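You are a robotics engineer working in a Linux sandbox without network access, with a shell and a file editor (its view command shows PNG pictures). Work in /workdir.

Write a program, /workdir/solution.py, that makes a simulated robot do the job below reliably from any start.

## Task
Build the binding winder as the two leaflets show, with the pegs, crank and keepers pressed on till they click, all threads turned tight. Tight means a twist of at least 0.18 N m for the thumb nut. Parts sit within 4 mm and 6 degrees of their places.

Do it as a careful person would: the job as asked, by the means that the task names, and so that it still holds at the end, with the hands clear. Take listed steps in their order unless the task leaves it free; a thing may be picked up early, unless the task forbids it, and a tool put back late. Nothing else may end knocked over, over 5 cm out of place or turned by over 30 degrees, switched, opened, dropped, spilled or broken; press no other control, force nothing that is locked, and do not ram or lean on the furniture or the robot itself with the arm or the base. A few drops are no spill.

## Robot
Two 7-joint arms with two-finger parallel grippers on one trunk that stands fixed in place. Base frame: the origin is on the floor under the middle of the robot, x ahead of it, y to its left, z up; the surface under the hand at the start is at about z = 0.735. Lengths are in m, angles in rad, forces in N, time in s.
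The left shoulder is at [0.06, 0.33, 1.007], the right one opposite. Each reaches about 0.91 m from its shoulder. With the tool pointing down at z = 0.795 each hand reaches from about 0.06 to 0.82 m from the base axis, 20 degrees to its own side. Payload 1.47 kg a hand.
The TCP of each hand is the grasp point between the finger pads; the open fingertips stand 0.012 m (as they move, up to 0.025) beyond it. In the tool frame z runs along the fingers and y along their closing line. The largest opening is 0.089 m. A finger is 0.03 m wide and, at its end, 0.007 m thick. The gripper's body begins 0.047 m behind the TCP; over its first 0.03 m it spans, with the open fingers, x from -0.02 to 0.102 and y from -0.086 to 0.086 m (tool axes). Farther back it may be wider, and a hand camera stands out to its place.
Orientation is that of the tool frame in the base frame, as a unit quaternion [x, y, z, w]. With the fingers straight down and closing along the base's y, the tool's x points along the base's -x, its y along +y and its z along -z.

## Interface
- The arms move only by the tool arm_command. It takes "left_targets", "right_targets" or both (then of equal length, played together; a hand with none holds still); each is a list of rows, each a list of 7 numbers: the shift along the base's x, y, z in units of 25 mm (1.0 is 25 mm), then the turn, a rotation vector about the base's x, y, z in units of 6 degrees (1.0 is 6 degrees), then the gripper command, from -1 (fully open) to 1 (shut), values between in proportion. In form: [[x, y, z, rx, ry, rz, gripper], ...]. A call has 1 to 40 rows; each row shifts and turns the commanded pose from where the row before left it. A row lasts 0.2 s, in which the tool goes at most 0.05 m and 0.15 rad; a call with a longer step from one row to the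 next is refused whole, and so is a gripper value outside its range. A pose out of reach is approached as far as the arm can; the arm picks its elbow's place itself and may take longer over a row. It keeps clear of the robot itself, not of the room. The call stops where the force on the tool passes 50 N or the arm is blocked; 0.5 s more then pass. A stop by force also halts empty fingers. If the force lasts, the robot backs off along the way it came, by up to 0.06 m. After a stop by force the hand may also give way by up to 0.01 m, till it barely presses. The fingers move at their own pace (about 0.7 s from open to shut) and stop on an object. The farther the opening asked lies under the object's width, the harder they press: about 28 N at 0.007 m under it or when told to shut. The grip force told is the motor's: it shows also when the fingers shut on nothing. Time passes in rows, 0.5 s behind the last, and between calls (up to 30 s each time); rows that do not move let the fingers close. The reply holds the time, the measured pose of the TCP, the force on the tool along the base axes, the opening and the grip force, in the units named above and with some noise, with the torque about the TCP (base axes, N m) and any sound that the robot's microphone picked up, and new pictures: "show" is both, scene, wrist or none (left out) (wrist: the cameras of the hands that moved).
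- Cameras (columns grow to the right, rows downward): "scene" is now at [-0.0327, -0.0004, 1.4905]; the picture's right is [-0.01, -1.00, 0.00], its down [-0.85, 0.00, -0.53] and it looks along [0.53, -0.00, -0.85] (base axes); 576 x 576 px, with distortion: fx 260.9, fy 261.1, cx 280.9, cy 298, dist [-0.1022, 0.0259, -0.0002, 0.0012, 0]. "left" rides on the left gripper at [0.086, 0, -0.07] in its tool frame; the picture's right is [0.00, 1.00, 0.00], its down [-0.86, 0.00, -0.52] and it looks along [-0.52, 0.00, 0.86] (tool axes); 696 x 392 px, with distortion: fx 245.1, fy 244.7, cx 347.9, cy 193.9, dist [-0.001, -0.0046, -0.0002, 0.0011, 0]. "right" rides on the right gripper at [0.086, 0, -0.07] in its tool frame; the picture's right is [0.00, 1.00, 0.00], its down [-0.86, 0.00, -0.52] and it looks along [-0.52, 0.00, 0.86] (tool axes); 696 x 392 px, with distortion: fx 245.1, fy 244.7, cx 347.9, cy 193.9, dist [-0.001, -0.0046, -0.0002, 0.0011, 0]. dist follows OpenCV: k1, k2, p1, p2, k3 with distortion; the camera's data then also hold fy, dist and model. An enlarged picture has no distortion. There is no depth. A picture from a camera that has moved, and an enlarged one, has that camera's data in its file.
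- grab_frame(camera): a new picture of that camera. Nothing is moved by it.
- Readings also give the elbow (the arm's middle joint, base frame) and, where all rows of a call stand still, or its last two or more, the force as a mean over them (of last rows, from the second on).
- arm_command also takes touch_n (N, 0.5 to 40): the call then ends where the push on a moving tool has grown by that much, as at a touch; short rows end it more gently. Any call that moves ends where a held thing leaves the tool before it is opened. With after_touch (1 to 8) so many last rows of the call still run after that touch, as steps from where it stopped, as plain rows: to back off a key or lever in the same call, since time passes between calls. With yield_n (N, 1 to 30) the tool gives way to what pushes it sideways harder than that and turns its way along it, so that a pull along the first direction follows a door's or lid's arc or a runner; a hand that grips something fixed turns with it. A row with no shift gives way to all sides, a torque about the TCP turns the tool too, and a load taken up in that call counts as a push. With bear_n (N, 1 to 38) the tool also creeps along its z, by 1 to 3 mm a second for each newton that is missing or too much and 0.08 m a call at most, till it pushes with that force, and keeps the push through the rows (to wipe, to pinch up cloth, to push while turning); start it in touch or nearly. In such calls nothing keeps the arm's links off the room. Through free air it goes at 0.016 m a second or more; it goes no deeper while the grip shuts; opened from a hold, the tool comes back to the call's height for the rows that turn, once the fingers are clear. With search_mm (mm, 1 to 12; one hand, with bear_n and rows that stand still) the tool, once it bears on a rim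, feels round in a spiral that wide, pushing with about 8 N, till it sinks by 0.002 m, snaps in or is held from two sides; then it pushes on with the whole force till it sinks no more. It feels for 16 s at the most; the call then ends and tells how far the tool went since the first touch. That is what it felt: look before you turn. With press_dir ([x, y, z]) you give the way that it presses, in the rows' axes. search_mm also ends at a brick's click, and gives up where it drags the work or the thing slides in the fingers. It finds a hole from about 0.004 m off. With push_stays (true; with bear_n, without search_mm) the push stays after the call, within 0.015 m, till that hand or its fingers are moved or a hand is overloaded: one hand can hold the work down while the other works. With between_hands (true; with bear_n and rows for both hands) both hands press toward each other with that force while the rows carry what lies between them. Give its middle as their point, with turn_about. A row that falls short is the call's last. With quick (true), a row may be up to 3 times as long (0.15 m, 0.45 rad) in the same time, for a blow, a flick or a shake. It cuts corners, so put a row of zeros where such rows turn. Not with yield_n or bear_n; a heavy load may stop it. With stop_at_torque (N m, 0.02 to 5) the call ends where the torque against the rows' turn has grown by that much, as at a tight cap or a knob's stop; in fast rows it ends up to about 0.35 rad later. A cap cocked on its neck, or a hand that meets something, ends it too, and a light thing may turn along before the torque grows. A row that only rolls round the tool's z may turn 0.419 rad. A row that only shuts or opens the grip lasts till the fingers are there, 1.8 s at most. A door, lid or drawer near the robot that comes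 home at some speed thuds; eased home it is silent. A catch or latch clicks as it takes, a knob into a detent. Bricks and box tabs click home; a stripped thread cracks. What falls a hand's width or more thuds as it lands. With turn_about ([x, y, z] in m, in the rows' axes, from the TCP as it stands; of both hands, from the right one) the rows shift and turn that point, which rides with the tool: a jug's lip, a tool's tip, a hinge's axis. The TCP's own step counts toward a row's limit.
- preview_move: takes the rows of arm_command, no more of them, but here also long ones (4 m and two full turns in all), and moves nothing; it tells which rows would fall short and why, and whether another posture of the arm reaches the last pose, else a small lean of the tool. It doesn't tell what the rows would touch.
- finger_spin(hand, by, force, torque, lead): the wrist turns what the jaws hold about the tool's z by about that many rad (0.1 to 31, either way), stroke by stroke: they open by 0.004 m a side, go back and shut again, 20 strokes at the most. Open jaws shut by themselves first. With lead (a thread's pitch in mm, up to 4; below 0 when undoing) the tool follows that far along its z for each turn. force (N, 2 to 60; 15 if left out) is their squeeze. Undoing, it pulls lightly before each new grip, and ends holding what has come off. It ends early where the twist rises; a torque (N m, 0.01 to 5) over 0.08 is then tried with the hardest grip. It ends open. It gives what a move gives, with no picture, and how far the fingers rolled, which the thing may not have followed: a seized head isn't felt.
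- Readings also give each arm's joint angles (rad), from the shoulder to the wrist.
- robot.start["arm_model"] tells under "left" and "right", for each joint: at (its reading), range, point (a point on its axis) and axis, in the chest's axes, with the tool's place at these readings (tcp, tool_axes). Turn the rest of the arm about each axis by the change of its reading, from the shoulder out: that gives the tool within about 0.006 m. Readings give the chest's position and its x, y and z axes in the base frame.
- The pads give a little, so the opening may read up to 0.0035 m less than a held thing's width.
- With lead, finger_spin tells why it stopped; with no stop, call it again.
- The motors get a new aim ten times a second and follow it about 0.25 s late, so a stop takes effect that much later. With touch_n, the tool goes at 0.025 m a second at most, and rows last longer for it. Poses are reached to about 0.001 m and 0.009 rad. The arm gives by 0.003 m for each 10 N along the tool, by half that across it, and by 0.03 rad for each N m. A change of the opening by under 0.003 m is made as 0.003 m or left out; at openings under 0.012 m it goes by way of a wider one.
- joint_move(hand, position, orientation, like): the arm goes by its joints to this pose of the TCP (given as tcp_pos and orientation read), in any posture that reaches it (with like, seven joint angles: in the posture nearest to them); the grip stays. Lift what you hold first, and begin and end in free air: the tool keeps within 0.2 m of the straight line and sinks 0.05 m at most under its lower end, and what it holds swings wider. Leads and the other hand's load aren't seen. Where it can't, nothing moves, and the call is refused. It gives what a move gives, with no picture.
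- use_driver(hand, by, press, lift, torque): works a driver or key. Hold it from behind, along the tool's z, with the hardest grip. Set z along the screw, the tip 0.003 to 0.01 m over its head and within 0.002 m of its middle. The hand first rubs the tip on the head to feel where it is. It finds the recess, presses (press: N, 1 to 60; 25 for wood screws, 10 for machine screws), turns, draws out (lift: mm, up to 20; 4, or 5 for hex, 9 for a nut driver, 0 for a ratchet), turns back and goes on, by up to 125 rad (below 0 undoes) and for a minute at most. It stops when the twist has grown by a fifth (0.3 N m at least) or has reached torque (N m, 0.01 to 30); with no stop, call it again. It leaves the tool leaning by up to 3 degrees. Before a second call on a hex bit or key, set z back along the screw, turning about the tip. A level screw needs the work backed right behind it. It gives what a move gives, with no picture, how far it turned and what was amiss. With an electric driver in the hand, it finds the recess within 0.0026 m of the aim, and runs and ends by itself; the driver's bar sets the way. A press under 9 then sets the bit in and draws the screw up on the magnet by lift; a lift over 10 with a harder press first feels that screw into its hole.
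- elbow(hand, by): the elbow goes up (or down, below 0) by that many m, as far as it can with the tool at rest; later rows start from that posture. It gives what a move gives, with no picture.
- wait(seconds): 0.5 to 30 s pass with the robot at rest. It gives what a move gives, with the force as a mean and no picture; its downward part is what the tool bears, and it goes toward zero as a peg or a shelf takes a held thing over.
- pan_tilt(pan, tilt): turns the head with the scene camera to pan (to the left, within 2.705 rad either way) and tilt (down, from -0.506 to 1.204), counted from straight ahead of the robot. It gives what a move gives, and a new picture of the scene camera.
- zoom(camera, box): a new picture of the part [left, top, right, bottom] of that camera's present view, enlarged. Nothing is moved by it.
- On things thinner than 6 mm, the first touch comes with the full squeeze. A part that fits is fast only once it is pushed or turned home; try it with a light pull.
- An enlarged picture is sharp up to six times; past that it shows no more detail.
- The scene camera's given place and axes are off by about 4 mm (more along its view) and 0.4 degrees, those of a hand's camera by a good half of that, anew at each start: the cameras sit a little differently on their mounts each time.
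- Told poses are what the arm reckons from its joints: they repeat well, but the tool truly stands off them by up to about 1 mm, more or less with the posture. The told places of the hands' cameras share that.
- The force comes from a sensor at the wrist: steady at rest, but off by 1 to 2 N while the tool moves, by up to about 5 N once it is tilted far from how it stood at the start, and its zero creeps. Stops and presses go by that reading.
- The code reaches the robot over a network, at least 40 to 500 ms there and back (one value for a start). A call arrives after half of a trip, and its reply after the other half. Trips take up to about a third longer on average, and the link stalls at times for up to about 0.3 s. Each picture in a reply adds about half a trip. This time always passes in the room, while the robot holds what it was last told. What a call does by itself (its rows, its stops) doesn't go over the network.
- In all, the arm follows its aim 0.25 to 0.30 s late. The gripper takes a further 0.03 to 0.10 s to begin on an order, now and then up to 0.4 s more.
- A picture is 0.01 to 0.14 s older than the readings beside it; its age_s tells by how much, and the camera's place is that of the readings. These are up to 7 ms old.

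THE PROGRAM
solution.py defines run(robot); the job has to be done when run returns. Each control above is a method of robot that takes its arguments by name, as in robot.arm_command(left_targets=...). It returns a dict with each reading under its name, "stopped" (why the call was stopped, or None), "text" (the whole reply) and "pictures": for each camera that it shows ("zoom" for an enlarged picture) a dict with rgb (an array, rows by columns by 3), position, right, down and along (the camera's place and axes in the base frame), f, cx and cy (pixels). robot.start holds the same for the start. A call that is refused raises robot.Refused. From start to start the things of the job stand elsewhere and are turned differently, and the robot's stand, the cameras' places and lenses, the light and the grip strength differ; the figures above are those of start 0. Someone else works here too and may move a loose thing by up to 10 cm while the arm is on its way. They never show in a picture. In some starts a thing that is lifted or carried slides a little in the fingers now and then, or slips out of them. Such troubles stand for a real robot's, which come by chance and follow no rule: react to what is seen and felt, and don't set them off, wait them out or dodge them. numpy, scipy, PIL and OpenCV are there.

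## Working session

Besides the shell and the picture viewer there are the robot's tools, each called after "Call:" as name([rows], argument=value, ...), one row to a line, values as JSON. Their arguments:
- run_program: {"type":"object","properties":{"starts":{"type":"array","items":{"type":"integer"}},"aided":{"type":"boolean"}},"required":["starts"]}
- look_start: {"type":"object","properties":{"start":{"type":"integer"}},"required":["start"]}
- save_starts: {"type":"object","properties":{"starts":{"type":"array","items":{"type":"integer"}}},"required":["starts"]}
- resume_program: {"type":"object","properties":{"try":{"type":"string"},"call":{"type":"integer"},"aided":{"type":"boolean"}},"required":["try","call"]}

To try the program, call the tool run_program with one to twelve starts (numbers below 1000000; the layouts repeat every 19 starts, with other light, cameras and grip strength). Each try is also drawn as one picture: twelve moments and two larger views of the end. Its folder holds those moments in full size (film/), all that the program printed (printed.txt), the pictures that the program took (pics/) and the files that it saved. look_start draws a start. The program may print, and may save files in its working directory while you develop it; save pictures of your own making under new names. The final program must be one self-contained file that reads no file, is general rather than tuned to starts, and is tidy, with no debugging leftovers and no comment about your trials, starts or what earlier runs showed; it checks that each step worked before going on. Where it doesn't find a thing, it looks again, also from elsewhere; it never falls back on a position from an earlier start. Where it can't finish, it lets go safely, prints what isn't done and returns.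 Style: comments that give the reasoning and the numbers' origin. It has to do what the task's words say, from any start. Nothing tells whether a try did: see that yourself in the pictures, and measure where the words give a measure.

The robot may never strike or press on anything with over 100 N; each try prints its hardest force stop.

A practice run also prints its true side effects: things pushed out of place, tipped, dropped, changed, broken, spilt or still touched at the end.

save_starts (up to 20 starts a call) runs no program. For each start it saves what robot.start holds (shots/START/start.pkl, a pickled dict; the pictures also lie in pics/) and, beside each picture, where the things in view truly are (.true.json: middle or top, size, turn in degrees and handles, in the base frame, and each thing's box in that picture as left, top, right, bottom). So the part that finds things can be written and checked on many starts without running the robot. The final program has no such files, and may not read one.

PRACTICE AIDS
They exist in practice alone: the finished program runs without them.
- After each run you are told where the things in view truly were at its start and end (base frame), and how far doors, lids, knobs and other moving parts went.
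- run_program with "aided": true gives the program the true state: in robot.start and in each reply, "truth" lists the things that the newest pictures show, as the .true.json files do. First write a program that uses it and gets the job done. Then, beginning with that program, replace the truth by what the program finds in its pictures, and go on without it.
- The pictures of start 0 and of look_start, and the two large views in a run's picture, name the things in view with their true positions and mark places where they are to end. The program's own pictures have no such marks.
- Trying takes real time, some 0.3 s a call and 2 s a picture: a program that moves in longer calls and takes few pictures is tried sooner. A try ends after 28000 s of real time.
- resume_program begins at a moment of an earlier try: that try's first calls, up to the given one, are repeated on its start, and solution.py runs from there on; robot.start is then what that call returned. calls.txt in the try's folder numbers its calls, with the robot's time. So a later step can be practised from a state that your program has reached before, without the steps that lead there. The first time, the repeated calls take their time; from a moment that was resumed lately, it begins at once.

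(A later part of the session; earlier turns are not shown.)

View /workdir/v/a.png

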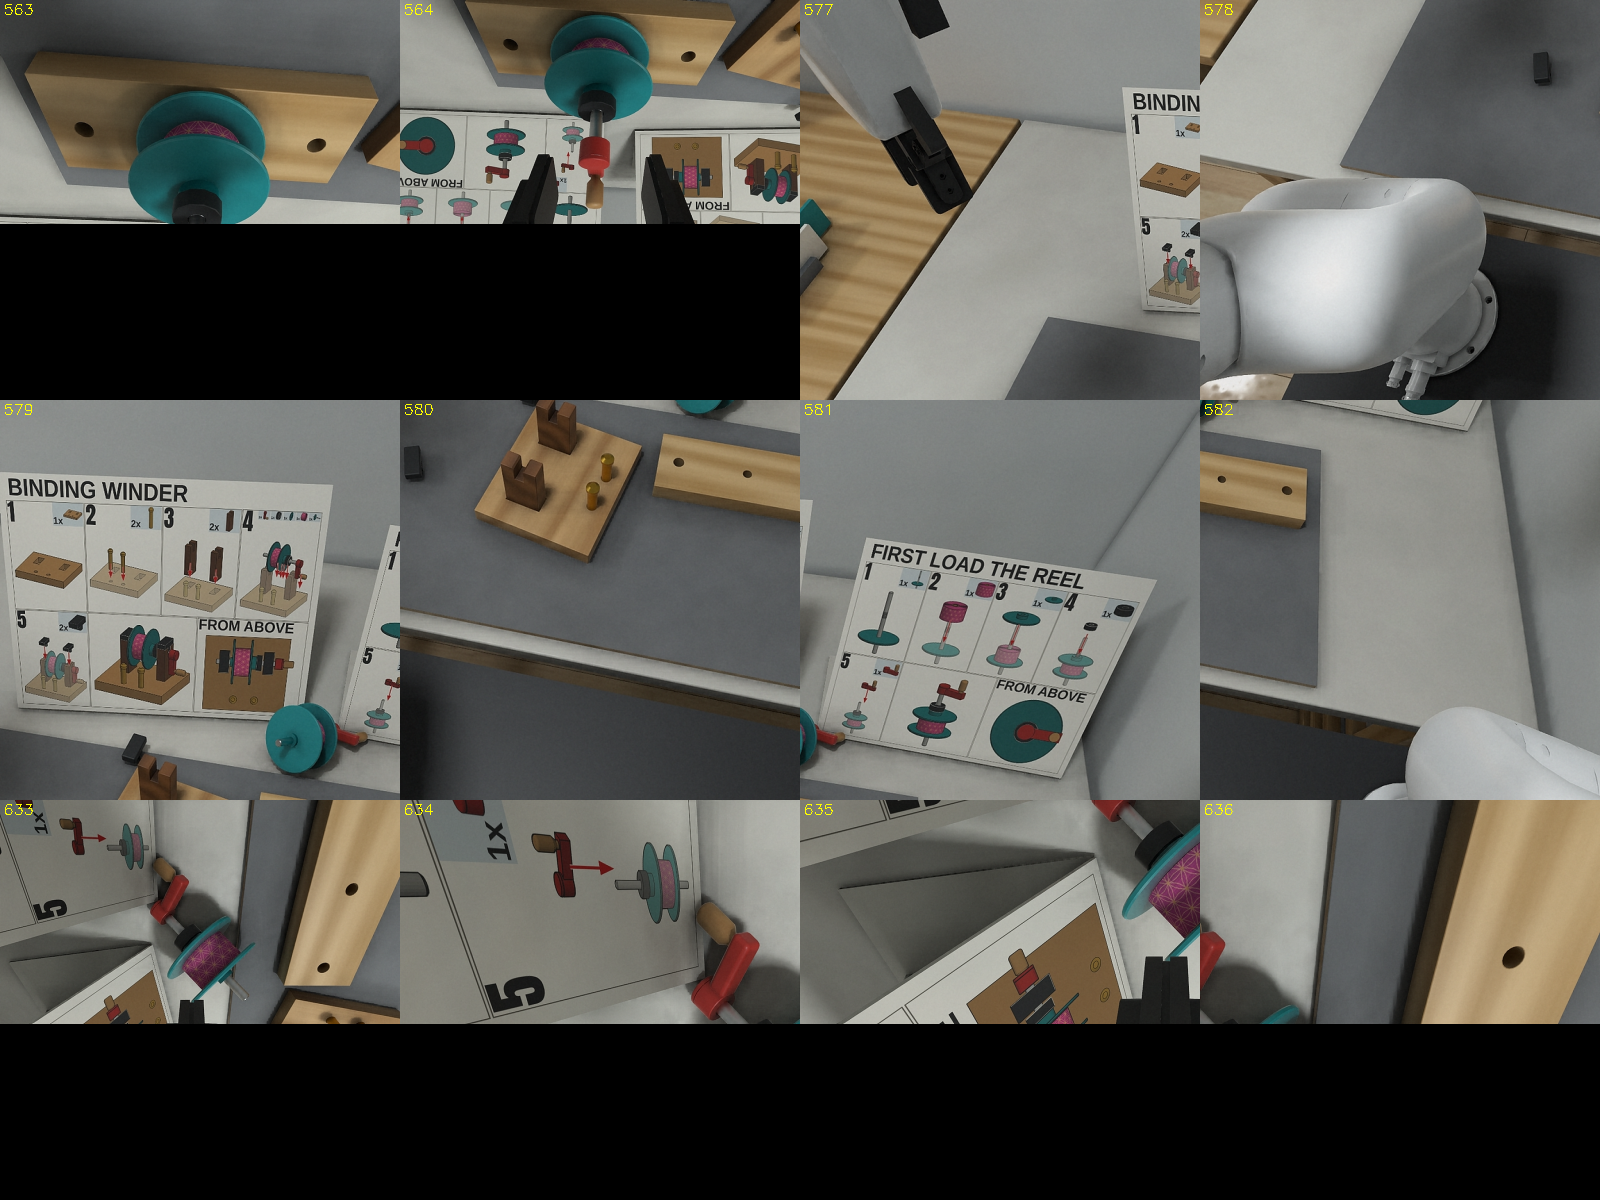

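```bash
cd /workdir && cat src/b_shapes.py; sed -n 1,95p src/h_grips.py; sed -n 200,281p src/h_grips.py
```

```text
# ---------------------------------------------------------------------------------------------
# Solid models
# ---------------------------------------------------------------------------------------------

class Solid:
    """A convex piece: its corners, its face planes (normals @ x <= offsets inside) and its edges."""

    def __init__(self, corners_mm, colour=None):
        corners = np.asarray(corners_mm, float) * MM
        hull = ConvexHull(corners)
        self.corners, self.colour = corners[hull.vertices], colour
        _, first = np.unique(np.round(hull.equations, 5) + 0.0, axis=0, return_index=True)
        self.normals, self.offsets = hull.equations[first, :3], -hull.equations[first, 3]
        self.centre = (corners.min(0) + corners.max(0)) / 2
        self.radius = np.linalg.norm(corners - self.centre, axis=1).max()
        face, k = np.nonzero(hull.neighbors > np.arange(len(hull.simplices))[:, None])
        one, two = hull.equations[face, :3], hull.equations[hull.neighbors[face, k], :3]
        ends = corners[hull.simplices[face, (k + 1) % 3]], corners[hull.simplices[face, (k + 2) % 3]]
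        self.edges = np.hstack([*ends, one, two])[(one * two).sum(1) < 0.99999]

    def gap(self, points):
        """Distance of points from the piece (a little short near edges), below zero inside."""
        return (points @ self.normals.T - self.offsets).max(-1)

    def hides(self, eye, points, skin):
        """Which points the piece, grown by skin, hides from the eye."""
        rate = (points - eye) @ self.normals.T
        room = self.offsets + skin - self.normals @ eye
        t = room / np.where(np.abs(rate) < 1e-12, 1e-12, rate)
        enter = np.where(rate < -1e-12, t, 0).max(1)
        leave = np.where(rate > -1e-12, t, 1).min(1)
        return enter < np.minimum(leave, 1)


def cuboid(xs, ys, zs, colour=None):
    return Solid(list(itertools.product(xs, ys, zs)), colour)


def rounded(xs, ys, zs, radius, colour=None):
    """A cuboid with rounded edges."""
    cores = itertools.product(*[(low + radius, high - radius) for low, high in (xs, ys, zs)])
    rays = [unit(d) * radius for d in itertools.product((-1, 0, 1), repeat=3) if any(d)]
    return Solid([core + ray for core in cores for ray in rays], colour)


def circle(x, y, z, radius, sides=32):
    a = np.arange(sides) * 2 * np.pi / sides
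    return np.c_[x + radius * np.cos(a), y + radius * np.sin(a), np.full(sides, float(z))]


def lathe(profile, colour=None, sides=32, x=0.0):
    """A turned piece from (radius, height) pairs."""
    return Solid(np.vstack([circle(x, 0, z, r, sides) for r, z in profile]), colour)


def rectangle(x, y, z, half_x, half_y):
    return np.array([[x + a * half_x, y + b * half_y, z] for a, b in ((-1, -1), (1, -1), (1, 1), (-1, 1))], float)


def along_edges(edges, spacing):
    """Evenly spaced points on edges, each with the row of its edge."""
    lengths = np.linalg.norm(edges[:, 3:6] - edges[:, :3], axis=1)
    counts = np.maximum(1, np.round(lengths / spacing)).astype(int)
    index = np.repeat(np.arange(len(edges)), counts)
    share = (np.arange(len(index)) - np.repeat(np.cumsum(counts) - counts, counts) + 0.5) / counts[index]
    rows = edges[index]
    return rows[:, :3] + (rows[:, 3:6] - rows[:, :3]) * share[:, None], rows


class Shape:
    """Convex pieces, plus the rims of holes as (polygon in mm, normal of the face they lie in)."""

    def __init__(self, solids, rims=(), spacing=1.5 * MM):
        self.solids, self.rims, self.spacing = list(solids), list(rims), spacing
        self.corners = np.vstack([s.corners for s in self.solids])
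        self.centre = (self.corners.min(0) + self.corners.max(0)) / 2
        self.radius = np.linalg.norm(self.corners - self.centre, axis=1).max()
        points, rows = [], []
        for solid in self.solids:
            p, r = along_edges(solid.edges, spacing)
            # Where two pieces meet there is no edge to be seen.
            outer = np.ones(len(p), bool)
            for other in self.solids:
                if other is not solid:
                    outer &= other.gap(p) > 0.05 * MM
            points.append(p[outer])
            rows.append(r[outer])
        on_solid = sum(map(len, points))
        for polygon, normal in self.rims:
            start = polygon * MM
            p, r = along_edges(np.hstack([start, np.roll(start, 1, 0), np.tile(normal, (len(start), 2))]), spacing)
            points.append(p)
            rows.append(r)
        self.points, rows = np.vstack(points), np.vstack(rows)
        self.tangents = rows[:, 3:6] - rows[:, :3]
        self.tangents /= np.linalg.norm(self.tangents, axis=1, keepdims=True)
        self.sides = rows[:, 6:9], rows[:, 9:12]
        # Rims and creases of over 50 degrees show whenever they face the camera, other edges only as outline.
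        self.sharp = ((self.sides[0] * self.sides[1]).sum(1) < 0.64) | (np.arange(len(rows)) >= on_solid)
        self.outward = (self.sides[0] + self.sides[1]) / 2 * (np.arange(len(rows)) < on_solid)[:, None]
        self.skin = self.cover_surface(max(2.5 * MM, spacing * 1.5))

    def cover_surface(self, spacing):
        """Points all over the surface, for testing clearances."""
        found = []
        for solid in self.solids:
            low, high = solid.corners.min(0), solid.corners.max(0)
            axes = [np.linspace(a, b, int(np.ceil((b - a) / spacing)) + 1) for a, b in zip(low, high)]
            grid = np.stack(np.meshgrid(*axes, indexing="ij"), -1).reshape(-1, 3)
            gaps = (grid @ solid.normals.T - solid.offsets).astype(np.float32)
            near = np.abs(gaps.max(1)) < 0.55 * spacing
            face = gaps[near].argmax(1)
            onto = grid[near] - solid.normals[face] * gaps[near].max(1)[:, None]
            found += [onto[solid.gap(onto) < 0.2 * MM], solid.corners]
        return np.vstack(found)

    def moved(self, T):
        """Pieces and rims in another frame, to be joined into a larger shape."""
        return ([Solid(carry(T, s.corners) / MM, s.colour) for s in self.solids],
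                [(carry(T, polygon * MM) / MM, T[:3, :3] @ normal) for polygon, normal in self.rims])


def bore(radius, bottom, top):
    return [(circle(0, 0, top, radius), UP), (circle(0, 0, bottom, radius), -UP)]


def prong(side):
    """Half of an upright, 20 x 44 x 92 mm; its rounded edges make it look 0.3 mm smaller all round."""
    outline = [(5.8, 0), (21.7, 0), (21.7, 91.7), (7.9, 91.7), (5.8, 88)]
    return Solid([(x, side * y, z) for x in (-9.7, 9.7) for y, z in outline], "brown")


# Each part has its origin in the middle of its underside and z along the way it is put on.
SHAPES = {
    "board": Shape([cuboid((-380, 380), (-170, 170), (0, 9))], spacing=12 * MM),
    "base": Shape([cuboid((-85, 85), (-75, 75), (0, 22), "wood")],
                  [(rectangle(x, 25, 22, 10.5, 22.5), UP) for x in (-45, 45)]
                  + [(circle(x, -52, 22, 6.4, 16), UP) for x in (-22, 22)], spacing=3 * MM),
    "block": Shape([cuboid((-110, 110), (-40, 40), (0, 26), "wood")],
                   [(circle(x, 0, 26, r, 16), UP) for x, r in ((-85, 6.5), (0, 5.5), (85, 6.5))], spacing=3 * MM),
    "axle": Shape([lathe([(4, 0), (5, 1), (5, 26)], sides=24), lathe([(12.5, 26), (12.5, 32)], "teal"),
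                   lathe([(44.3, 32), (45, 32.7), (45, 36.3), (44.3, 37)], "teal", 64),
                   lathe([(5, 37), (5, 133), (4, 134)], sides=24)], [(circle(0, 0, 134, 4, 24), UP)], spacing=2 * MM),
    "roll": Shape([lathe([(28, 0), (28, 32)], "pink", 48)], bore(8.7, 0, 32) + bore(5.7, 0, 32), spacing=2 * MM),
    "disc": Shape([lathe([(44.3, 0), (45, 0.7), (45, 4.3), (44.3, 5)], "teal", 64),
                   lathe([(12.5, 5), (12.5, 13)], "teal")], bore(5.4, 0, 13), spacing=2 * MM),
    "nut": Shape([lathe([(15.5, 0), (15.5, 12)], "black", 12)], bore(5.7, 0, 12), spacing=1 * MM),
    "crank": Shape([lathe([(11, 0), (11, 17)], "red"), rounded((7, 46), (-7, 7), (0.5, 12.5), 2.5, "red"),
                    lathe([(4, 12), (4, 16)], "wood", 16, 38),
                    lathe([(4, 16), (7, 19.5), (7, 36.5), (5, 38.5)], "wood", 24, 38)],
                   [(circle(0, 0, 0, 5.3), -UP)], spacing=1 * MM),
    "peg": Shape([lathe([(5, 0), (6, 1), (6, 50.5)], "gold", 24),
                  lathe([(6, 50.5), (8, 55), (8, 59), (3.9, 63)], "gold", 24)], spacing=1 * MM),
    "upright": Shape([prong(-1), prong(1), cuboid((-9.7, 9.7), (-5.8, 5.8), (0, 71), "brown")]),
    "keeper": Shape([rounded((-9.85, 9.85), (-21.85, 21.85), (9, 19.85), 1.5, "black"),
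                     cuboid((-9.5, 9.5), (-5.3, 5.3), (0, 10), "black")], spacing=1 * MM),
}
# The board's top and sides look alike, so only its outline counts.
SHAPES["board"].sharp[:] = False


def joined(*pieces):
    """One shape from (shape, pose) pairs."""
    moved = [shape.moved(T) for shape, T in pieces]
    return Shape(sum((m[0] for m in moved), []), sum((m[1] for m in moved), []), spacing=2 * MM)


# Heights of the reel's parts on the axle, in mm.  The nut meets the thread 9 mm above its seat.
SEATS = {"roll": 37, "disc": 69, "nut": 82, "crank": 120}
THREAD_START, AXLE_LENGTH = 91, 134
ROUND_NUT = Shape([lathe([(15.2, 0), (15.2, 12)], "black")])    # on the reel its turn is not known
REEL = [(SHAPES["axle"], np.eye(4))]
for layer in SEATS:
    REEL.append((ROUND_NUT if layer == "nut" else SHAPES[layer], at_mm(0, 0, SEATS[layer])))
    SHAPES["axle+" + layer] = joined(*REEL)
SHAPES["reel"] = SHAPES.pop("axle+crank")

# Points along the middle of the crank's arm, in the crank and in the reel.
CRANK_ARM = {kind: np.linspace((14, 0, z + 6.5), (43, 0, z + 6.5), 12) * MM
             for kind, z in (("crank", 0), ("reel", SEATS["crank"]))}

# Turns that leave a part looking the same; parts in ROUND may also be turned about z at will.
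HALF_TURN = spin(np.pi)
TWINS = {"upright": [HALF_TURN], "keeper": [HALF_TURN], "block": [HALF_TURN],
         "roll": [pose(rot(EX * np.pi), (0, 0, 32 * MM))], "nut": [pose(rot(EX * np.pi), (0, 0, 12 * MM))]}
END_FOR_END = pose(rot(EX * np.pi), (0, 0, 91.7 * MM))      # leaves an upright looking the same but for its slot
ROUND = ("axle", "roll", "disc", "nut", "peg", "axle+roll", "axle+disc", "axle+nut")


def resting_side(shape, middle_mm, up):
    """Which way is up for a part that lies on the face of its hull that is under its middle."""
    planes = ConvexHull(shape.corners).equations
    rate = -planes[:, :3] @ unit(up)
    depth = -(planes[:, :3] @ np.array(middle_mm) * MM + planes[:, 3]) / np.maximum(rate, 1e-9)
    return -planes[depth.argmin(), :3]


# The ways each part can lie, as the direction in the part that then points up; the usual one first.
RESTS = {kind: [resting_side(SHAPES[kind], middle, up) for up in ups] for kind, middle, ups in (
    ("base", (0, 0, 11), [UP]), ("block", (0, 0, 13), [UP]),
    ("axle", (0, 0, 50), [UP, EX, EX + UP]), ("roll", (0, 0, 16), [UP, EX]), ("disc", (0, 0, 3), [UP, -UP]),
    ("nut", (0, 0, 6), [UP, heading(15 * DEG)]), ("peg", (0, 0, 33), [EX, UP]),
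    ("crank", (15, 0, 11), [EY, -EY, UP, -UP]), ("upright", (0, 0, 44), [UP, EX, EY]),
    ("keeper", (0, 0, 13), [UP, -UP, EX, EY + UP, EY]),
    ("reel", (0, 0, 55), [heading(a * 45 * DEG) for a in (4, 3, 5, 2, 6, 1, 7)]))}


# ---------------------------------------------------------------------------------------------
# Grips
# ---------------------------------------------------------------------------------------------

def patch(xs, ys, zs):
    """Points a millimetre apart in a box."""
    return np.stack(np.meshgrid(*[np.arange(low, high + 0.5) for low, high in (xs, ys, zs)]), -1).reshape(-1, 3) * MM


ON_AXIS = (0, 0)
# How a part can be pinched: the closing line, the width (mm), and where the pads can bear, midway between them.
PINCHES = {
    "axle": [(EY, 10, patch(ON_AXIS, ON_AXIS, (100, 132)))],
    "roll": [(EY, 56, patch(ON_AXIS, ON_AXIS, (1, 31)))],
    "disc": [(EY, 25, patch(ON_AXIS, ON_AXIS, (6, 13)))],
    "nut": [(heading(15 * DEG), 30, patch(ON_AXIS, ON_AXIS, (1, 12)))],
    "crank": [(EX, 57, patch((17.5, 17.5), ON_AXIS, (1, 13))), (EY, 22, patch(ON_AXIS, ON_AXIS, (1, 16))),
              (UP, 17, patch((-7, 7), (-7, 7), (8.5, 8.5)))],
    "peg": [(EY, 12, patch(ON_AXIS, ON_AXIS, (20, 49))), (EY, 12, patch(ON_AXIS, ON_AXIS, (2, 16))),
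            (UP, 63, patch((-1, 1), (-1, 1), (31.5, 31.5)))],
    "upright": [(EY, 44, patch((-10, 10), ON_AXIS, (40, 92))), (EX, 20, patch(ON_AXIS, (-22, 22), (40, 92)))],
    "keeper": [(EY, 44, patch((-8, 8), ON_AXIS, (11, 19))), (EX, 20, patch(ON_AXIS, (-20, 20), (11, 19)))],
    # Held by the crank, the reel would sag by its own weight; the nut is near its middle.
    "reel": [*[(heading(a * DEG), 30, patch(ON_AXIS, ON_AXIS, (83, 93))) for a in (60, 90, 120)],
             (UP, 42, np.vstack([circle(0, 0, 53, r, 72) for r in range(17, 45, 3)]) * MM)],
}
PAD_HALF_WIDTH, PAD_LENGTH = 14.5 * MM, 36 * MM
STAND_OFF = 0.08                # the hand comes in and leaves along its fingers, over this length


class Grips:
    """Ways to hold a kind of part, as (tool's pose in the part, width, cost, key shared by grips turned alike)."""

    def __init__(self, kind, grips, proven=False):
        self.kind, self.proven = kind, proven
        self.poses, self.widths, self.costs, self.keys = (np.array(column) for column in zip(*grips))
        self.tested = {}

    def clears(self, g, opening):
        """Whether the fingers get round the part at this opening, and close with only the pads touching it."""
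        if not self.proven and (g, opening) not in self.tested:
            skin = carry(inverse(self.poses[g]), SHAPES[self.kind].skin) - UP * MM
            self.tested[g, opening] = gripper(self.widths[g] + 3 * MM).gap(skin, MM) > 0.4 * MM and all(
                gripper(opening).gap(skin + UP * back * MM, MM) > 0.4 * MM for back in (0, 12, 25, 45))
        return self.proven or self.tested[g, opening]

    def lowest(self, poses):
        """Height of the gripper's lowest corner, for each grip and each of the part's poses."""
        heights = self.poses[:, :3, 3] @ poses[:, 2, :3].T + poses[:, 2, 3]
        for key in np.unique(self.keys):
            alike = self.keys == key
            hull = gripper(self.widths[alike][0])
            heights[alike] += (hull.corners @ self.poses[alike][0, :3, :3].T @ poses[:, 2, :3].T
                               - hull.corner_margins[:, None]).min(0)
        return heights


@functools.lru_cache(maxsize=None)
def grips_for(kind):
    """All grips: from every 15 degrees round the closing line, at several depths and sideways shifts."""
    grips, keys = [], itertools.count()
    for closing, width, points in PINCHES[kind]:
        first = EX if closing is UP else -UP
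        for angle, flip in itertools.product(np.arange(24) * 15 * DEG, (1,) if kind in ROUND else (1, -1)):
            R, key = tool_pose((0, 0, 0), closing * flip, rot(closing * angle) @ first)[:3, :3], next(keys)
            local = points @ R
            start = np.array([local[:, 0].mean(), local[0, 1], local[:, 2].min()])
            for shift, depth in itertools.product((0, -6, 6, -11, 11), (3, 4.5, 6, 7.5, 9, 11, 14, 18, 23, 29)):
                tip = start + np.array([shift, 0, depth]) * MM
                across, behind = local[:, 0] - tip[0], tip[2] - local[:, 2]
                held = (np.abs(across) < PAD_HALF_WIDTH) & (behind > 0) & (behind < PAD_LENGTH)
                if held.sum() < 5 or behind[held].max() < 2.5 * MM:
                    continue
                # A hold is good if it is spread out, lies in the middle of the pads and is not just at their tips.
                spread = np.sqrt(12 * (across[held].var() + behind[held].var()))
                cost = 8 * MM / spread + 0.6 * (across[held].mean() / PAD_HALF_WIDTH) ** 2 + 2 * MM / behind[held].max()
                grips.append((pose(R, R @ (tip - UP * fingertip(width * MM))), width * MM, cost, key))
    return Grips(kind, grips)


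def equivalents(kind, T, taking, seated):
    """The poses that are as good as T.  A round part's two ends are told apart when it is taken."""
    spins = [spin(a * 15 * DEG) for a in range(24 if kind in ROUND or (seated and kind == "crank") else 1)]
    twins = TWINS.get(kind, []) if taking or kind not in ROUND else []
    return [T @ twin @ S for twin in [np.eye(4), *twins] for S in spins]


# ---------------------------------------------------------------------------------------------
# Planning how a part gets from one place to another
# ---------------------------------------------------------------------------------------------

FAIR_COST = 6.0                 # easy transfers cost under 3; over this the arm is strained or the room is tight
HANDY_PLACE = (0.42, 0)         # both hands get there from all sides
                and take.best(g) and leave.best(g):
            patience -= 1
            tried[grips.keys[g]] += 1
            cost = grips.costs[g] + take.best(g).cost + leave.best(g).cost
            if cost < limit:
                best, limit = (cost, take.best(g), leave.best(g)), cost
    return best


def free_spots(world, thing, count):
    """Places on the board with room for the thing, well apart, the roomiest near the middle first."""
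    grid = carry(world.board, patch((-33, 33), (-12, 12), (0.9, 0.9)) * 10)
    others = np.vstack([carry(other.T, other.shape.skin[::5]) for other in world.things if other is not thing]
                       + [carry(T, along_edges(solid.edges, 0.02)[0]) for solid, T in world.leaflets])
    room = cKDTree(others[:, :2]).query(grid[:, :2])[0] - thing.shape.radius
    edge = (np.array([0.38, 0.17]) - np.abs(carry(inverse(world.board), grid)[:, :2])).min(1) - thing.shape.radius
    merit = np.where((room > 0.015) & (edge > 0), np.minimum(room, 0.07) - 0.15 * np.linalg.norm(
        grid[:, :2] - HANDY_PLACE, axis=1), -np.inf)
    spots = []
    while len(spots) < count and np.isfinite(merit.max()):
        spots.append(grid[merit.argmax()])
        merit[np.linalg.norm(grid - spots[-1], axis=1) < 0.1] = -np.inf
    return spots


def standing_at(spot, shape, R):
    """The pose in which a part, turned by R, has its middle over the spot and its lowest corner level with it."""
    middle = R @ shape.centre
    return pose(R, spot - (middle[0], middle[1], (shape.corners @ R[2]).min()))


def stopovers(world, thing, spots=4):
    """Poses in which a part can be set down on its way."""
    shape, kind = thing.shape, thing.kind
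    # Where it can, a part is set down the way up in which it is to go on; a peg or the axle would topple.
    ups = {"peg": RESTS["peg"][:1], "axle": RESTS["axle"][1:], "crank": RESTS["crank"][:3], "reel": RESTS["reel"][:1],
           "upright": RESTS["upright"][:2], "keeper": RESTS["keeper"]}.get(kind, RESTS[kind][:1])
    for spot, up in itertools.product(free_spots(world, thing, spots), ups):
        for yaw in range(0, 1 if kind in ROUND and up[2] > 0.99 else 360, 45):
            yield standing_at(spot, shape, rot(UP * yaw * DEG) @ swing(up, UP))


def last_resorts(world, thing):
    """Poses in which a held part touches the board, tilted as it is or with the fingers down; it may then tip."""
    tilts = thing.T[:3, :3], tool_down((0, 0, 0), 0)[:3, :3] @ thing.offset[:3, :3]
    for spot, R, yaw in itertools.product(free_spots(world, thing, 6), tilts, range(0, 360, 45)):
        yield standing_at(spot, thing.shape, rot(UP * yaw * DEG) @ R)


def plan_transfer(world, thing, seat, rooms):
    """How to take the thing next and where to leave it: on its seat if that goes well, or else at a stopover.

    rooms holds each hand's Room.
    """
    grips = grips_for(thing.kind)
    takes = {hand: Site(rooms[hand], hand, grips, thing.T, True, thing.seat) for hand in HANDS}
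    seats = {hand: Site(rooms[hand], hand, grips, seat.T, False, seat) for hand in HANDS}

    def cheapest(sites, targets, limit, patience):
        best = None
        for hand in HANDS:
            best = best_pair(sites[hand], targets[hand], best[0] if best else limit, patience) or best
        return best

    best = cheapest(takes, seats, np.inf, 30)
    if best and best[0] < FAIR_COST:
        return best
    # A stopover counts by the dearer of its two legs, and has to be clearly better.
    limit, blind = best[0] - 1 if best else np.inf, []
    for T in stopovers(world, thing):
        first = cheapest(takes, {hand: Site(rooms[hand], hand, grips, T, False) for hand in HANDS}, limit, 3)
        if first:
            second = cheapest({hand: Site(rooms[hand], hand, grips, T, True) for hand in HANDS}, seats, limit, 3)
            if second:
                best, limit = first, max(first[0], second[0])
                if limit < FAIR_COST - 1:
                    break
            else:
                blind.append(first)
    # With no way in two legs, any stopover that turns the part over is a step forward.
    turning = [leg for leg in blind if angle_between(leg[2].part[2, :3], leg[1].part[2, :3]) > 30 * DEG]
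    return best or min(turning or blind, key=lambda leg: leg[0], default=None)
```

```bash
cd /workdir && cat src/z_dev.py; sed -n 60,90p dv.py; cat src/i_rig.py
```

```text
# ============================ DEVELOPMENT LOGGING (not in the final program) ============================
import pickle, time, traceback, copy, os
_LOG = open("log.txt", "w"); _T0 = time.time(); _S = {"n": 0, "t": 0, "truth": {}, "rec": []}
_NAME = {'base': 'winder base', 'upright': 'forked upright', 'axle': 'reel axle', 'roll': 'binding roll', 'disc': 'reel disc', 'keeper': 'fork keeper',
         'peg': 'guide peg', 'nut': 'thumb nut', 'crank': 'red crank', 'block': 'spindle rest block'}
_STD = ('time_s', 'left_', 'right_', 'chest', 'head pan', 'left joints', 'right joints')
np.set_printoptions(precision=1, suppress=True, linewidth=200)
def _log(*a): print(f"{_S['n']:4d} {_S['t']:6.1f}", *a, file=_LOG, flush=True)
_print = print
def print(*a, **k):
    _print(*a, **k)
    if 'file' not in k: _log('PRINT', *a)
_call = Rig.call
def _rig_call(self, control, **a):
    try: r = _call(self, control, **a)
    except Refusal as e:
        _S['n'] += 1; _log('REFUSED', control, str(e)[:300], self.readings.get(a.get('hand', '') + '_joint angles'), [round(x, 3) for x in a.get('like', [])]); raise
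    _S['n'] += 1; _S['t'] = r.get('time_s', _S['t'])
    if 'truth' in r and r.get('pictures'): _S['truth'] = r['truth']
    extra = [l for l in r['text'].split('\n') if l and not l.startswith(_STD)]
    if control in ('arm_command', 'joint_move'):
        h = a.get('hand') or ('left' if 'left_targets' in a else 'right'); rows = a.get(h + '_targets', [])
        opts = {k: v for k, v in a.items() if k in ('touch_n', 'bear_n', 'search_mm', 'stop_at_torque')}
        _log('   .', control[0], h[0], len(rows), opts or '', np.array(r[h + '_tcp_pos']) * 1000, 'F', r[h + '_force'], 'Tz', r[h + '_torque'][2], 'w', round(r[h + '_grip_width'] * 1000, 1),
             *(['dq', round(float(np.abs(np.array(r[h + '_joint angles']) - a['like']).max()), 2)] if 'like' in a else []), *extra)
    elif [l for l in extra if 'heard' in l or 'sound' in l]: _log('   .', control, *extra)
    return r
Rig.call = _rig_call
_zoom = Rig.zoom
def _rig_zoom(self, *a):
    v = _zoom(self, *a); v.call = _S['z'] = _S.get('z', 0) + 1; return v
Rig.zoom = _rig_zoom
_inframe = View.in_frame
def _in_frame(self, T):
    v = _inframe(self, T); v.call = getattr(self, 'call', None); return v
View.in_frame = _in_frame
def _pack(v):
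    return dict(camera=v.camera, T=v.T, f=v.f, centre=v.centre, call=getattr(v, 'call', None), screens=[(s.corners, T) for s, T in v.screens],
                png=None if getattr(v, 'call', None) else cv2.imencode('.png', v.rgb)[1])
def _snap(w): return dict(board=w.board, leaflets=[(s.corners, T) for s, T in w.leaflets], things=[(t.kind, t.T, t.carrier is not None) for t in w.things])
def _truth(thing):
    L = [t for t in (_S['truth'] or []) if t['name'] == _NAME.get(thing.kind.split('+')[0].replace('reel', 'axle'))]
    if not L: return ''
    m = thing.middle if thing.kind in _NAME else carry(thing.T, (0, 0, 0.067))
    t = min(L, key=lambda t: norm(t['centre'] - m))
    return f"| truth off {(m - t['centre']) * 1000} tilt {angle_between(thing.T[:3, 2], UP) / DEG:.1f}/{t['tilt']} yaw {yaw_of(thing.T) / DEG:.1f}/{t['yaw']}"
_fit = fit
def fit(*a, **k):
    r = _fit(*a, **k); _S.setdefault('fits', []).append(r); return r
def _share(T):
    F = _S.pop('fits', [])
    return max([s for P, s in F if norm((P - T)[:3, 3]) < 1e-6] or [-max([s for _, s in F] or [0])])
def _watch(name, thing_of, views_of):
    inner = getattr(Lookout, name)
    def outer(self, *a):
        thing = thing_of(*a); before, off = thing.T.copy(), thing.offset.copy(); _S['fits'] = []; t0 = time.time(); ok = 'raised'
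        rec = dict(name=name, n=_S['n'], kind=thing.kind, before=before, offset=off, world=_snap(self.world), index=self.world.things.index(thing), views=[_pack(v) for v in views_of(*a)], truth=_S['truth'])
        if name == 'measure_standing': rec['seat'] = (thing.seat.T, thing.seat.carrier.T, a[2:])
        if name == 'measure_load': rec['width'] = a[1].width
        try:
            ok = inner(self, *a); return ok
        finally:
            P = thing.offset if name == 'measure_load' else thing.T
            d = inverse(off) @ thing.offset; rec.update(after=P.copy(), ok=ok); _S['rec'].append(rec)
            mv = (carry(thing.offset, thing.shape.centre) - carry(off, thing.shape.centre)) if name == 'measure_load' else thing.middle - carry(before, thing.shape.centre)
            sh = max([s for _, s in _S['fits']] or [0]) if name == 'refind' else _share(P)
            seat = f"seat off {carry(inverse(thing.seat.T), thing.T[:3, 3]) * 1000}" if name == 'measure_standing' else ''
            _log(f" M{len(_S['rec']) - 1}", name, thing.kind, '' if ok is None else ok, f"share {sh:.2f} moved {mv * 1000} turn {rotvec(d[:3, :3]) / DEG} {seat} {time.time() - t0:.0f}s", _truth(thing))
    setattr(Lookout, name, outer)
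_watch('refind', lambda v, t: t, lambda v, t: [v])
_watch('measure_flat', lambda v, t: t, lambda v, t: v)
_watch('measure_standing', lambda v, t, *r: t, lambda v, *r: v)
_watch('measure_load', lambda v, h: h.load, lambda v, h: v)
def _describe(r):
    T = r.path[1]; return f"{r.hand[0]} w{r.width * 1000:.0f} tilt{angle_between(T[:3, 2], -UP) / DEG:.0f} az{np.arctan2(T[1, 2], T[0, 2]) / DEG:.0f} c{r.cost:.1f} short{r.short * 1000:.0f} open{r.opening * 1000:.0f} care{r.care}"
_plan = Handler.plan
def _h_plan(self, things, seat):
    t0 = time.time(); _S['rec'].append(dict(name='plan', n=_S['n'], kind=seat.kind, world=_snap(self.world))); r = _plan(self, things, seat)
    if r is None: _log('PLAN none'); return r
    _log(f"PLAN M{len(_S['rec']) - 1}", seat.kind, _describe(r[1]), '->', _describe(r[2]), 'seat' if r[2].seat else 'stopover', f"{time.time() - t0:.0f}s real {time.time() - _T0:.0f}"); return r
Handler.plan = _h_plan
def _announce(cls, name):
    inner = getattr(cls, name)
    def outer(self, *a):
        _log(name.upper(), *[x.kind for x in a if hasattr(x, 'kind')]); r = inner(self, *a)
        if name == 'take_stock':
            for t in self.world.things: _log('     ', t.kind, t.middle * 1000, _truth(t))
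        if name.startswith('calibrate'): _log('     ', {k: (C[:3, 3] * 1000, rotvec(C[:3, :3]) / DEG * 10) for k, C in self.rig.corrections.items()})
        return r
    setattr(cls, name, outer)
for _c, _n in ((Lookout, 'take_stock'), (Lookout, 'inspect'), (Lookout, 'calibrate_hand'), (Lookout, 'calibrate_head'), (Handler, 'take'), (Handler, 'dislodge'), (Handler, 'set_down'), (Handler, 'insert'), (Handler, 'press'), (Builder, 'screw_nut')): _announce(_c, _n)
import sys, types, zlib, base64
_M = sys.modules['ckmod'] = types.ModuleType('ckmod')
for _c in (Builder, Rig, Hand, World, Thing, Seat, Solid): _c.__module__ = 'ckmod'; setattr(_M, _c.__name__, _c)
def _checkpoint(k, step):
    def outer(b, *a):
        robot, lenses, readings = b.rig.robot, b.rig.lenses, b.rig.readings
        b.rig.robot = None; b.rig.lenses = {c: {**L, 'rgb': np.zeros(L['rgb'].shape, np.uint8)} for c, L in lenses.items()}
        b.rig.readings = {x: v for x, v in readings.items() if x not in ('pictures', 'truth')}
        pickle.dump((_S['n'], zlib.compress(pickle.dumps(b))), open(f'ck{k}.pkl', 'wb'))
        b.rig.robot, b.rig.lenses, b.rig.readings = robot, lenses, readings
        _log(f'STEP {k}', _NAMES[k], 'real', round(time.time() - _T0)); pickle.dump(_S['rec'], open('rec.pkl', 'wb'))
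        try: return step(b, *a)
        except BaseException: _log(traceback.format_exc()); raise
    return outer
_NAMES = [j[0] for j in JOB]
JOB[:] = [(j[0], _checkpoint(k, j[1]), *j[2:]) for k, j in enumerate(JOB)]
_run = run
def run(robot):
    JOB[:] = [JOB[k] for k in STEPS]
    if STATE:
        _S['n'], blob = pickle.loads(base64.b64decode(STATE)); b = pickle.loads(zlib.decompress(blob)); b.rig.robot = robot
        b.__dict__.setdefault('last_stance', None); b.__dict__.setdefault('shunned', []); b.world and b.world.__dict__.setdefault('doubts', [])
        b.rig.readings.update({x: v for x, v in robot.start.items() if x != 'pictures'})
        Builder.__init__ = lambda self, robot: self.__dict__.update(b.__dict__)
    try: _run(robot)
    except BaseException:
        _log(traceback.format_exc()); _print(traceback.format_exc()[-400:])
    finally:
        _log('END real', round(time.time() - _T0)); pickle.dump(_S['rec'], open('rec.pkl', 'wb'))
    """the Builder as it was before step k"""
    import lib
    M=sys.modules['ckmod']=types.ModuleType('ckmod')
    for c in ('Builder','Rig','Hand','World','Thing','Seat','Solid'): setattr(M,c,getattr(lib,c))
    return pickle.loads(zlib.decompress(pickle.load(open(f'runs/{run}/ck{k}.pkl','rb'))[1]))


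# ---------------------------------------------------------------------------------------------
# The robot
# ---------------------------------------------------------------------------------------------

class Hand:
    """One arm with its gripper.  It can stand in as the carrier of a Thing."""

    def __init__(self, rig, name):
        self.rig, self.name, self.load = rig, name, None
        self.asked = self.width

    def reading(self, what):
        return np.array(self.rig.readings[f"{self.name}_{what}"], float)

    @property
    def T(self):
        return pose(Rotation.from_quat(self.reading("orientation")).as_matrix(), self.reading("tcp_pos"))

    @property
    def q(self):
        return self.reading("joint angles")

    @property
    def width(self):
        return float(self.reading("grip_width"))

    @property
    def other(self):
        return self.rig.hands[OTHER[self.name]]

    def hull(self):
        """The gripper with what it holds."""
        bare = gripper(self.width)
        held = self.load.shape.moved(self.load.offset)[0] if self.load else []
        return Hull(bare.solids + held, bare.margins + [0] * len(held))

    def row(self, shift=np.zeros(3), turn=np.zeros(3), opening=None):
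        """One row for arm_command; the opening stays as last asked unless a new one is given."""
        self.asked = self.asked if opening is None else opening
        return np.r_[shift / (25 * MM), turn / (6 * DEG), np.clip(1 - 2 * self.asked / FULL_OPENING, -1, 1)].tolist()

    def command(self, rows, **options):
        return self.rig.call("arm_command", **{self.name + "_targets": rows}, **options)

    def set_opening(self, opening):
        self.command([self.row(opening=opening)])

    def move(self, T, pace=25 * MM, rest=0, **options):
        """Go straight to a pose, by so much a row, and stand for some rows.  Returns why it stopped short, if so."""
        now = self.T
        shift, turn = T[:3, 3] - now[:3, 3], rotvec(T[:3, :3] @ now[:3, :3].T)
        count = int(np.clip(np.ceil(max(norm(shift) / pace, norm(turn) / 0.1)), 1, 40 - rest))
        return self.command([self.row(shift / count, turn / count)] * count + [self.row()] * rest, **options)["stopped"]

    def go(self, T, pace=25 * MM, rest=0):
        """Move through free air."""
        stopped = self.move(T, pace, rest)
        if stopped:
            raise Setback(f"the {self.name} hand was stopped: {stopped}")

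    def settle(self, T):
        """Go to a pose and take out what the arm falls short by."""
        self.go(T, 15 * MM, rest=1)
        for _ in range(3):
            now = self.T
            shift, turn = T[:3, 3] - now[:3, 3], rotvec(T[:3, :3] @ now[:3, :3].T)
            if norm(shift) < 0.45 * MM and norm(turn) < 0.3 * DEG:
                return
            if norm(shift) > 0.01:
                break
            # The arm moves in steps of about 0.7 mm, so a small miss made up in full would only change its sign.
            share = 1 if norm(shift) > 1.5 * MM else 0.6
            self.command([self.row(shift * share, turn * share), self.row()])
        if norm((self.T - T)[:3, 3]) > 3 * MM:
            raise Setback(f"the {self.name} hand falls short of its aim")

    def bear(self, force, direction, rows, **options):
        return self.command([self.row()] * rows, bear_n=force, press_dir=np.array(direction).tolist(), **options)

    def push(self, direction, point, zero, limit):
        """One step of a push that grows to the limit, with the TCP kept on the line through the point.

        Left to itself the arm drifts outward by 0.25 mm for each newton, which tips and jams what it pushes.
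        Returns the push as felt; zero is the force reading in free air.
        """
        felt = self.reading("force") - zero
        step = give(self.name, self.q, direction * np.clip(limit + felt @ direction, -4, 4))
        aside = 0.7 * (point - self.T[:3, 3]) + 0.15 * MM * felt
        aside -= direction * (aside @ direction)
        self.command([self.row(step[:3] + aside, step[3:])] + [self.row()] * 2)
        return -(self.reading("force") - zero) @ direction

    def shove(self, direction, force):
        """A push under the robot's own control, which goes on where a far-out arm takes its yielding for a blockage."""
        step = give(self.name, self.q, direction * force) / 4
        against_drift = self.row(step[:3] - direction * (step[:3] @ direction), step[3:])
        self.command([against_drift] * 4 + [self.row()] * 8, bear_n=force, press_dir=direction.tolist())

    def let_up(self, T, zero):
        """Go from a push to a nearby pose.  Rows count from the arm's aim, which lies off by what it has yielded."""
        self.move(nudged(T, give(self.name, self.q, self.reading("force") - zero), T[:3, 3]), 8 * MM)

    def roll_rows(self, angle):
        """Rows that roll the tool about its z; these may turn 0.419 rad each."""
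        count = int(np.ceil(abs(angle) / 0.405))
        return [self.row(turn=self.T[:3, 2] * angle / count)] * count

    def swing_through(self, stops):
        """Go by the joints from stop to stop; False if the arm takes another posture on the way."""
        for stop in stops:
            T = tool_at(self.name, stop)
            stopped = self.rig.call("joint_move", hand=self.name, position=T[:3, 3].tolist(), like=stop.tolist(),
                                    orientation=Rotation.from_matrix(T[:3, :3]).as_quat().tolist())["stopped"]
            if stopped:
                raise Setback(f"the {self.name} arm was stopped on its way: {stopped}")
            if np.abs(self.q - stop).max() > 0.4:
                return False
        return True

    def is_at(self, q):
        return np.abs(self.q - q).max() < 0.2 and norm((tool_at(self.name, q) - self.T)[:3]) < 0.01

    def is_near(self, T):
        """Whether a short straight move gets to the pose."""
        return is_close(self.T, T, 0.1, 35 * DEG)

    def travel(self, goal, room):
        """Go to a posture.  The arm's own choice of elbow knows nothing of the room, so every stop is given."""
        refusals = rises = 0
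        while not self.is_at(goal) and refusals < 9 and rises < 4:
            # The robot may refuse a leg for reasons of its own; then others are tried, at times from higher up.
            routes = (find_route(room, self.name, self.q, goal, self.hull(), self.rig.chance, clearance, refusals > 0)
                      for clearance in (25 * MM, 16 * MM))
            stops = next(filter(None, routes), None)
            try:
                if stops is None or refusals % 4 == 3:
                    rises, refusals = rises + 1, refusals + (stops is not None)
                    self.go(shifted(self.T, 0.03 * UP))
                elif self.swing_through(stops):
                    return
                else:
                    refusals += 1
            except Refusal:
                refusals += 1
        if not self.is_at(goal):
            raise Setback(f"no way was found for the {self.name} arm")


class Rig:
    """The robot's readings, sounds and cameras."""

    def __init__(self, robot):
        self.robot, self.readings, self.lenses = robot, dict(robot.start), dict(robot.start["pictures"])
        self.hands = {name: Hand(self, name) for name in HANDS}
        self.corrections = {camera: np.eye(4) for camera in self.lenses}
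        self.clicks = 0
        self.chance = np.random.default_rng(0)

    def call(self, control, **arguments):
        try:
            reply = getattr(self.robot, control)(**arguments)
        except self.robot.Refused as reason:
            raise Refusal(f"{control} was refused: {reason}") from None
        self.readings.update(reply)
        sounds = [line for line in reply["text"].splitlines() if line.startswith("heard")]
        self.clicks += any("snap" in sound or "click" in sound for sound in sounds)
        return reply

    def told(self, camera):
        """Where the camera is said to be.  A hand's camera is reckoned from the tool, which is read more steadily."""
        return camera_pose(self.lenses[camera]) if camera == "scene" else self.hands[camera].T @ CAMERA_MOUNT

    def frame(self, camera):
        return np.array(self.lenses[camera]["rgb"].shape[1::-1])

    def box_round(self, camera, points):
        """Corners of the part of the camera's own picture that shows these points."""
        lens = self.lenses[camera]
        local = carry(inverse(self.told(camera) @ self.corrections[camera]), points)
        xy = np.clip(local[:, :2] / np.maximum(local[:, 2:], 0.01), -1.5, 1.5)
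        r2, (k1, k2) = (xy ** 2).sum(1, keepdims=True), lens.get("dist", (0, 0))[:2]
        pixels = xy * (1 + k1 * r2 + k2 * r2 ** 2) * lens["f"] + (lens["cx"], lens["cy"])
        pixels = np.clip(pixels, 0, self.frame(camera))
        return pixels.min(0), pixels.max(0)

    def zoom(self, camera, low, high):
        """A view of at least this part of the picture, enlarged by up to the six times that stay sharp."""
        frame = self.frame(camera)
        size = frame * np.clip(((high - low) / frame).max(), 1 / 6, 1)
        low = np.clip((low + high - size) / 2, 0, frame - size)
        reply = self.call("zoom", camera=camera, box=np.round(np.r_[low, low + size]).astype(int).tolist())
        picture = reply["pictures"]["zoom"]
        return View(camera, picture["rgb"], self.told(camera), picture["f"], (picture["cx"], picture["cy"]))

    def finished(self, view, subject=None):
        """The view with its camera's correction, and the arms and their loads (but for the subject) as screens."""
        view.T = view.told @ self.corrections[view.camera]
        for hand in self.hands.values():
            pieces = arm_pieces(hand.name, hand.q, hand.width, hand.T)
            # A hand's camera sees neither its own arm nor its own housing, which is the last piece.
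            view.screens += pieces[LIMBS:-1] if hand.name == view.camera else pieces
            if hand.load and hand.load is not subject:
                view.screens += [(solid, hand.load.T) for solid in hand.load.shape.solids]
        return view

    def look(self, camera, points, margin, subject=None):
        """An enlarged view of the points and of what lies within the margin round them."""
        around = np.vstack([points + sign * axis * margin for axis in np.eye(3) for sign in (-1, 1)])
        return self.finished(self.zoom(camera, *self.box_round(camera, around)), subject)

    def survey(self, camera, points, columns, rows):
        """One large view of the points, from overlapping enlarged ones."""
        low, high = self.box_round(camera, points)
        frame = self.frame(camera)
        size = frame * ((high - low) / frame / (columns, rows)).max() + 8
        lows = itertools.product(*map(np.linspace, low, high - size, (columns, rows)))
        return self.finished(stitch([self.zoom(camera, np.array(corner), corner + size) for corner in lows]))
```

```bash
cd /workdir && cat src/c_view.py; grep -n "^def \|^    def " src/d_edges.py; cat lg.py | head -30; ls runs | tail -22 | tr '\n' ' '; ls -ltr --time-style=full-iso runs/026_*/calls.txt | awk '{print $7,$9}'
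```

```text
# ---------------------------------------------------------------------------------------------
# Pictures
# ---------------------------------------------------------------------------------------------

class View:
    """An undistorted picture with its camera's pose (axes: right, down, along)."""

    def __init__(self, camera, rgb, told, f, centre):
        self.camera, self.rgb, self.told, self.f, self.centre = camera, rgb, told, f, np.array(centre, float)
        self.T = told               # the told pose once the mount's error is taken off
        self.screens = []           # (solid, pose) of the robot's own pieces that may be in the way
        self.levels = []

    def in_frame(self, T):
        """The same view, with places counted in the frame T."""
        view = View(self.camera, self.rgb, inverse(T) @ self.T, self.f, self.centre)
        view.screens = [(solid, inverse(T) @ S) for solid, S in self.screens]
        return view

    def project(self, points):
        local = (np.asarray(points) - self.T[:3, 3]) @ self.T[:3, :3]
        return self.f * local[..., :2] / np.maximum(local[..., 2:], 1e-3) + self.centre

    def on_plane(self, pixels, z):
        """Where the rays of these pixels meet the level plane at height z."""
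        xy = (np.asarray(pixels, float) - self.centre) / self.f
        rays = np.concatenate([xy, np.ones_like(xy[..., :1])], -1) @ self.T[:3, :3].T
        return self.T[:3, 3] + rays * (z - self.T[2, 3]) / np.minimum(rays[..., 2:], -1e-3)

    def pixel_size(self, point):
        return max((point - self.T[:3, 3]) @ self.T[:3, 2], 0.02) / self.f

    def contains(self, pixels, margin=0):
        h, w = self.rgb.shape[:2]
        return ((pixels >= margin) & (pixels <= np.array([w, h]) - 1 - margin)).all(-1)

    def flatten(self, image, origin, across, down, size):
        """A plane as seen face on: its pixel (0, 0) lies at origin, and across and down are one pixel's steps."""
        lens = np.array([[self.f, 0, self.centre[0]], [0, self.f, self.centre[1]], [0, 0, 1]])
        warp = lens @ self.T[:3, :3].T @ np.c_[across, down, origin - self.T[:3, 3]]
        return cv2.warpPerspective(image, warp, size, flags=cv2.INTER_LINEAR | cv2.WARP_INVERSE_MAP,
                                   borderMode=cv2.BORDER_REPLICATE)

    def outline(self, corners):
        """The polygon that a convex piece covers, in sixteenths of a pixel."""
        local = (corners - self.T[:3, 3]) @ self.T[:3, :3]
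        near = 0.01
        ahead, behind = local[local[:, 2] >= near], local[local[:, 2] < near]
        if not len(ahead):
            return np.full((1, 1, 2), -1600, np.int32)
        cuts = [ahead + (b - ahead) * (near - ahead[:, 2:]) / (b[2] - ahead[:, 2:]) for b in behind]
        local = np.vstack([ahead, *cuts])
        return cv2.convexHull(np.round((self.f * local[:, :2] / local[:, 2:] + self.centre) * 16).astype(np.int32))

    def cover(self, pieces):
        """Mask of the pixels that convex pieces cover, each given by its corners."""
        mask = np.zeros(self.rgb.shape[:2], np.uint8)
        for corners in pieces:
            cv2.fillConvexPoly(mask, self.outline(corners), 1, shift=4)
        return mask > 0

    def level(self, k):
        """The picture halved k times, as logarithms so that an edge in shadow counts like a lit one."""
        if not self.levels:
            self.levels.append(np.log(cv2.GaussianBlur(self.rgb.astype(np.float32), (0, 0), 0.7) + 20))
        while len(self.levels) <= k:
            self.levels.append(cv2.pyrDown(self.levels[-1]))
        return self.levels[k]


def camera_pose(picture):
    axes = np.c_[picture["right"], picture["down"], picture["along"]]
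    return pose(Rotation.from_matrix(axes).as_matrix(), picture["position"])


def stitch(tiles):
    """One large view from enlarged pictures that were taken from the same place."""
    f = min(t.f for t in tiles)
    low = np.min([-t.centre / t.f for t in tiles], 0)
    high = np.max([(np.array(t.rgb.shape[1::-1]) - t.centre) / t.f for t in tiles], 0)
    size, centre = tuple(((high - low) * f).astype(int)), -low * f
    total, weight = np.zeros(size[::-1] + (3,), np.float32), np.zeros(size[::-1], np.float32)
    for tile in tiles:
        warp = np.c_[np.eye(2) * f / tile.f, centre - tile.centre * f / tile.f]
        h, w = tile.rgb.shape[:2]
        # Fading each tile out at its border leaves no seam that could pass for an edge.
        fade = np.outer(np.minimum(np.arange(h), np.arange(h)[::-1]) + 0.01,
                        np.minimum(np.arange(w), np.arange(w)[::-1]) + 0.01).astype(np.float32)
        fade = cv2.warpAffine(fade, warp, size)
        total += cv2.warpAffine(tile.rgb, warp, size, borderMode=cv2.BORDER_REPLICATE) * fade[..., None]
        weight += fade
    rgb = np.where(weight[..., None] > 0, total / np.maximum(weight, 1e-6)[..., None] + 0.5, 128)
    return View(tiles[0].camera, rgb.astype(np.uint8), tiles[0].told, f, centre)
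7:def visible_edges(view, shape, T, others=()):
29:def contrast_across(view, level, pixels, normals, steps):
39:def edgeness(contrast):
44:def edge_terms(view, shape, T, reach, others=()):
66:def edge_information(view, shape, T, reach, others=()):
83:def share_found(weights):
88:def nudged(T, step, about):
92:def near_pose(shape, expected, shift, turn, axes=np.eye(3), pivot=None):
98:    def knowledge(T):
106:def slide_onto_edges(view, shape, T, reach, others=(), normal=UP):
126:def fit(views, shape, T, knowledge, reach=2.5 * MM, others=()):
137:def redness(views, points):
144:def is_reversed(views, kind, T, others=()):
146:    def evidence(view, P):
155:def best_fit(fits):
159:def calibrate(views, things, shift, turn, first=np.zeros(3)):
import sys,re
# lg.py RUN [from to] [-a] : compact log; without -a plain moves are left out
a=[x for x in sys.argv[1:] if x[0]!='-'];full='-a' in sys.argv;lo,hi=(int(a[1]),int(a[2])) if len(a)>2 else (0,99999);stock='-s' in sys.argv
for l in open(f'runs/{a[0]}/log.txt'):
    m=re.match(r'\s*(\d+)\s+([\d.]+) (.*)',l)
    if not m:
        if lo==0 and '-e' in sys.argv: print(l.rstrip()[:200])
        continue
    n,t,r=int(m[1]),m[2],m[3]
    if not lo<=n<=hi: continue
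    if r.startswith('   .'):
        if not full and not re.search('heard|stopped|bear_n|search|since',r): continue
    elif r.startswith('      ') and not stock: continue
    r=r.replace("the force on the tool changed by as much as was asked; the commanded pose now lies on the row's line, as far along as the tool got",'TOUCH').replace('; the commanded pose is now the measured one','')
    r=re.sub(r'\((left|right) hand\)','',r);r=re.sub(r"[{}']|measure_|truth ",'',r);r=re.sub(r'\s+',' ',r).replace('[ ','[').replace(' ]',']')
    r=re.sub(r' Tz -?0\.0\d? ',' ',r) if 'roll' not in r and '-t' not in sys.argv else r
    if '-v' not in sys.argv: r=re.sub(r' turn \[[^\]]*\]| \d+s(?= |$)','',r)
    print(n,r.strip()[:230])
024_start67 024_start68 024_start71 024_start72 024_start74 025_start61 026_start103 026_start104 026_start108 026_start109 026_start111 026_start112 026_start98 026_start99 027_start114 027_start115 027_start116 027_start119 027_start120 027_start121 027_start122 027_start124 00:00:00.000000000 runs/026_start99/calls.txt
00:00:00.000000000 runs/026_start98/calls.txt
00:00:00.000000000 runs/026_start112/calls.txt
00:00:00.000000000 runs/026_start111/calls.txt
00:00:00.000000000 runs/026_start109/calls.txt
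00:00:00.000000000 runs/026_start108/calls.txt
00:00:00.000000000 runs/026_start104/calls.txt
00:00:00.000000000 runs/026_start103/calls.txt
```

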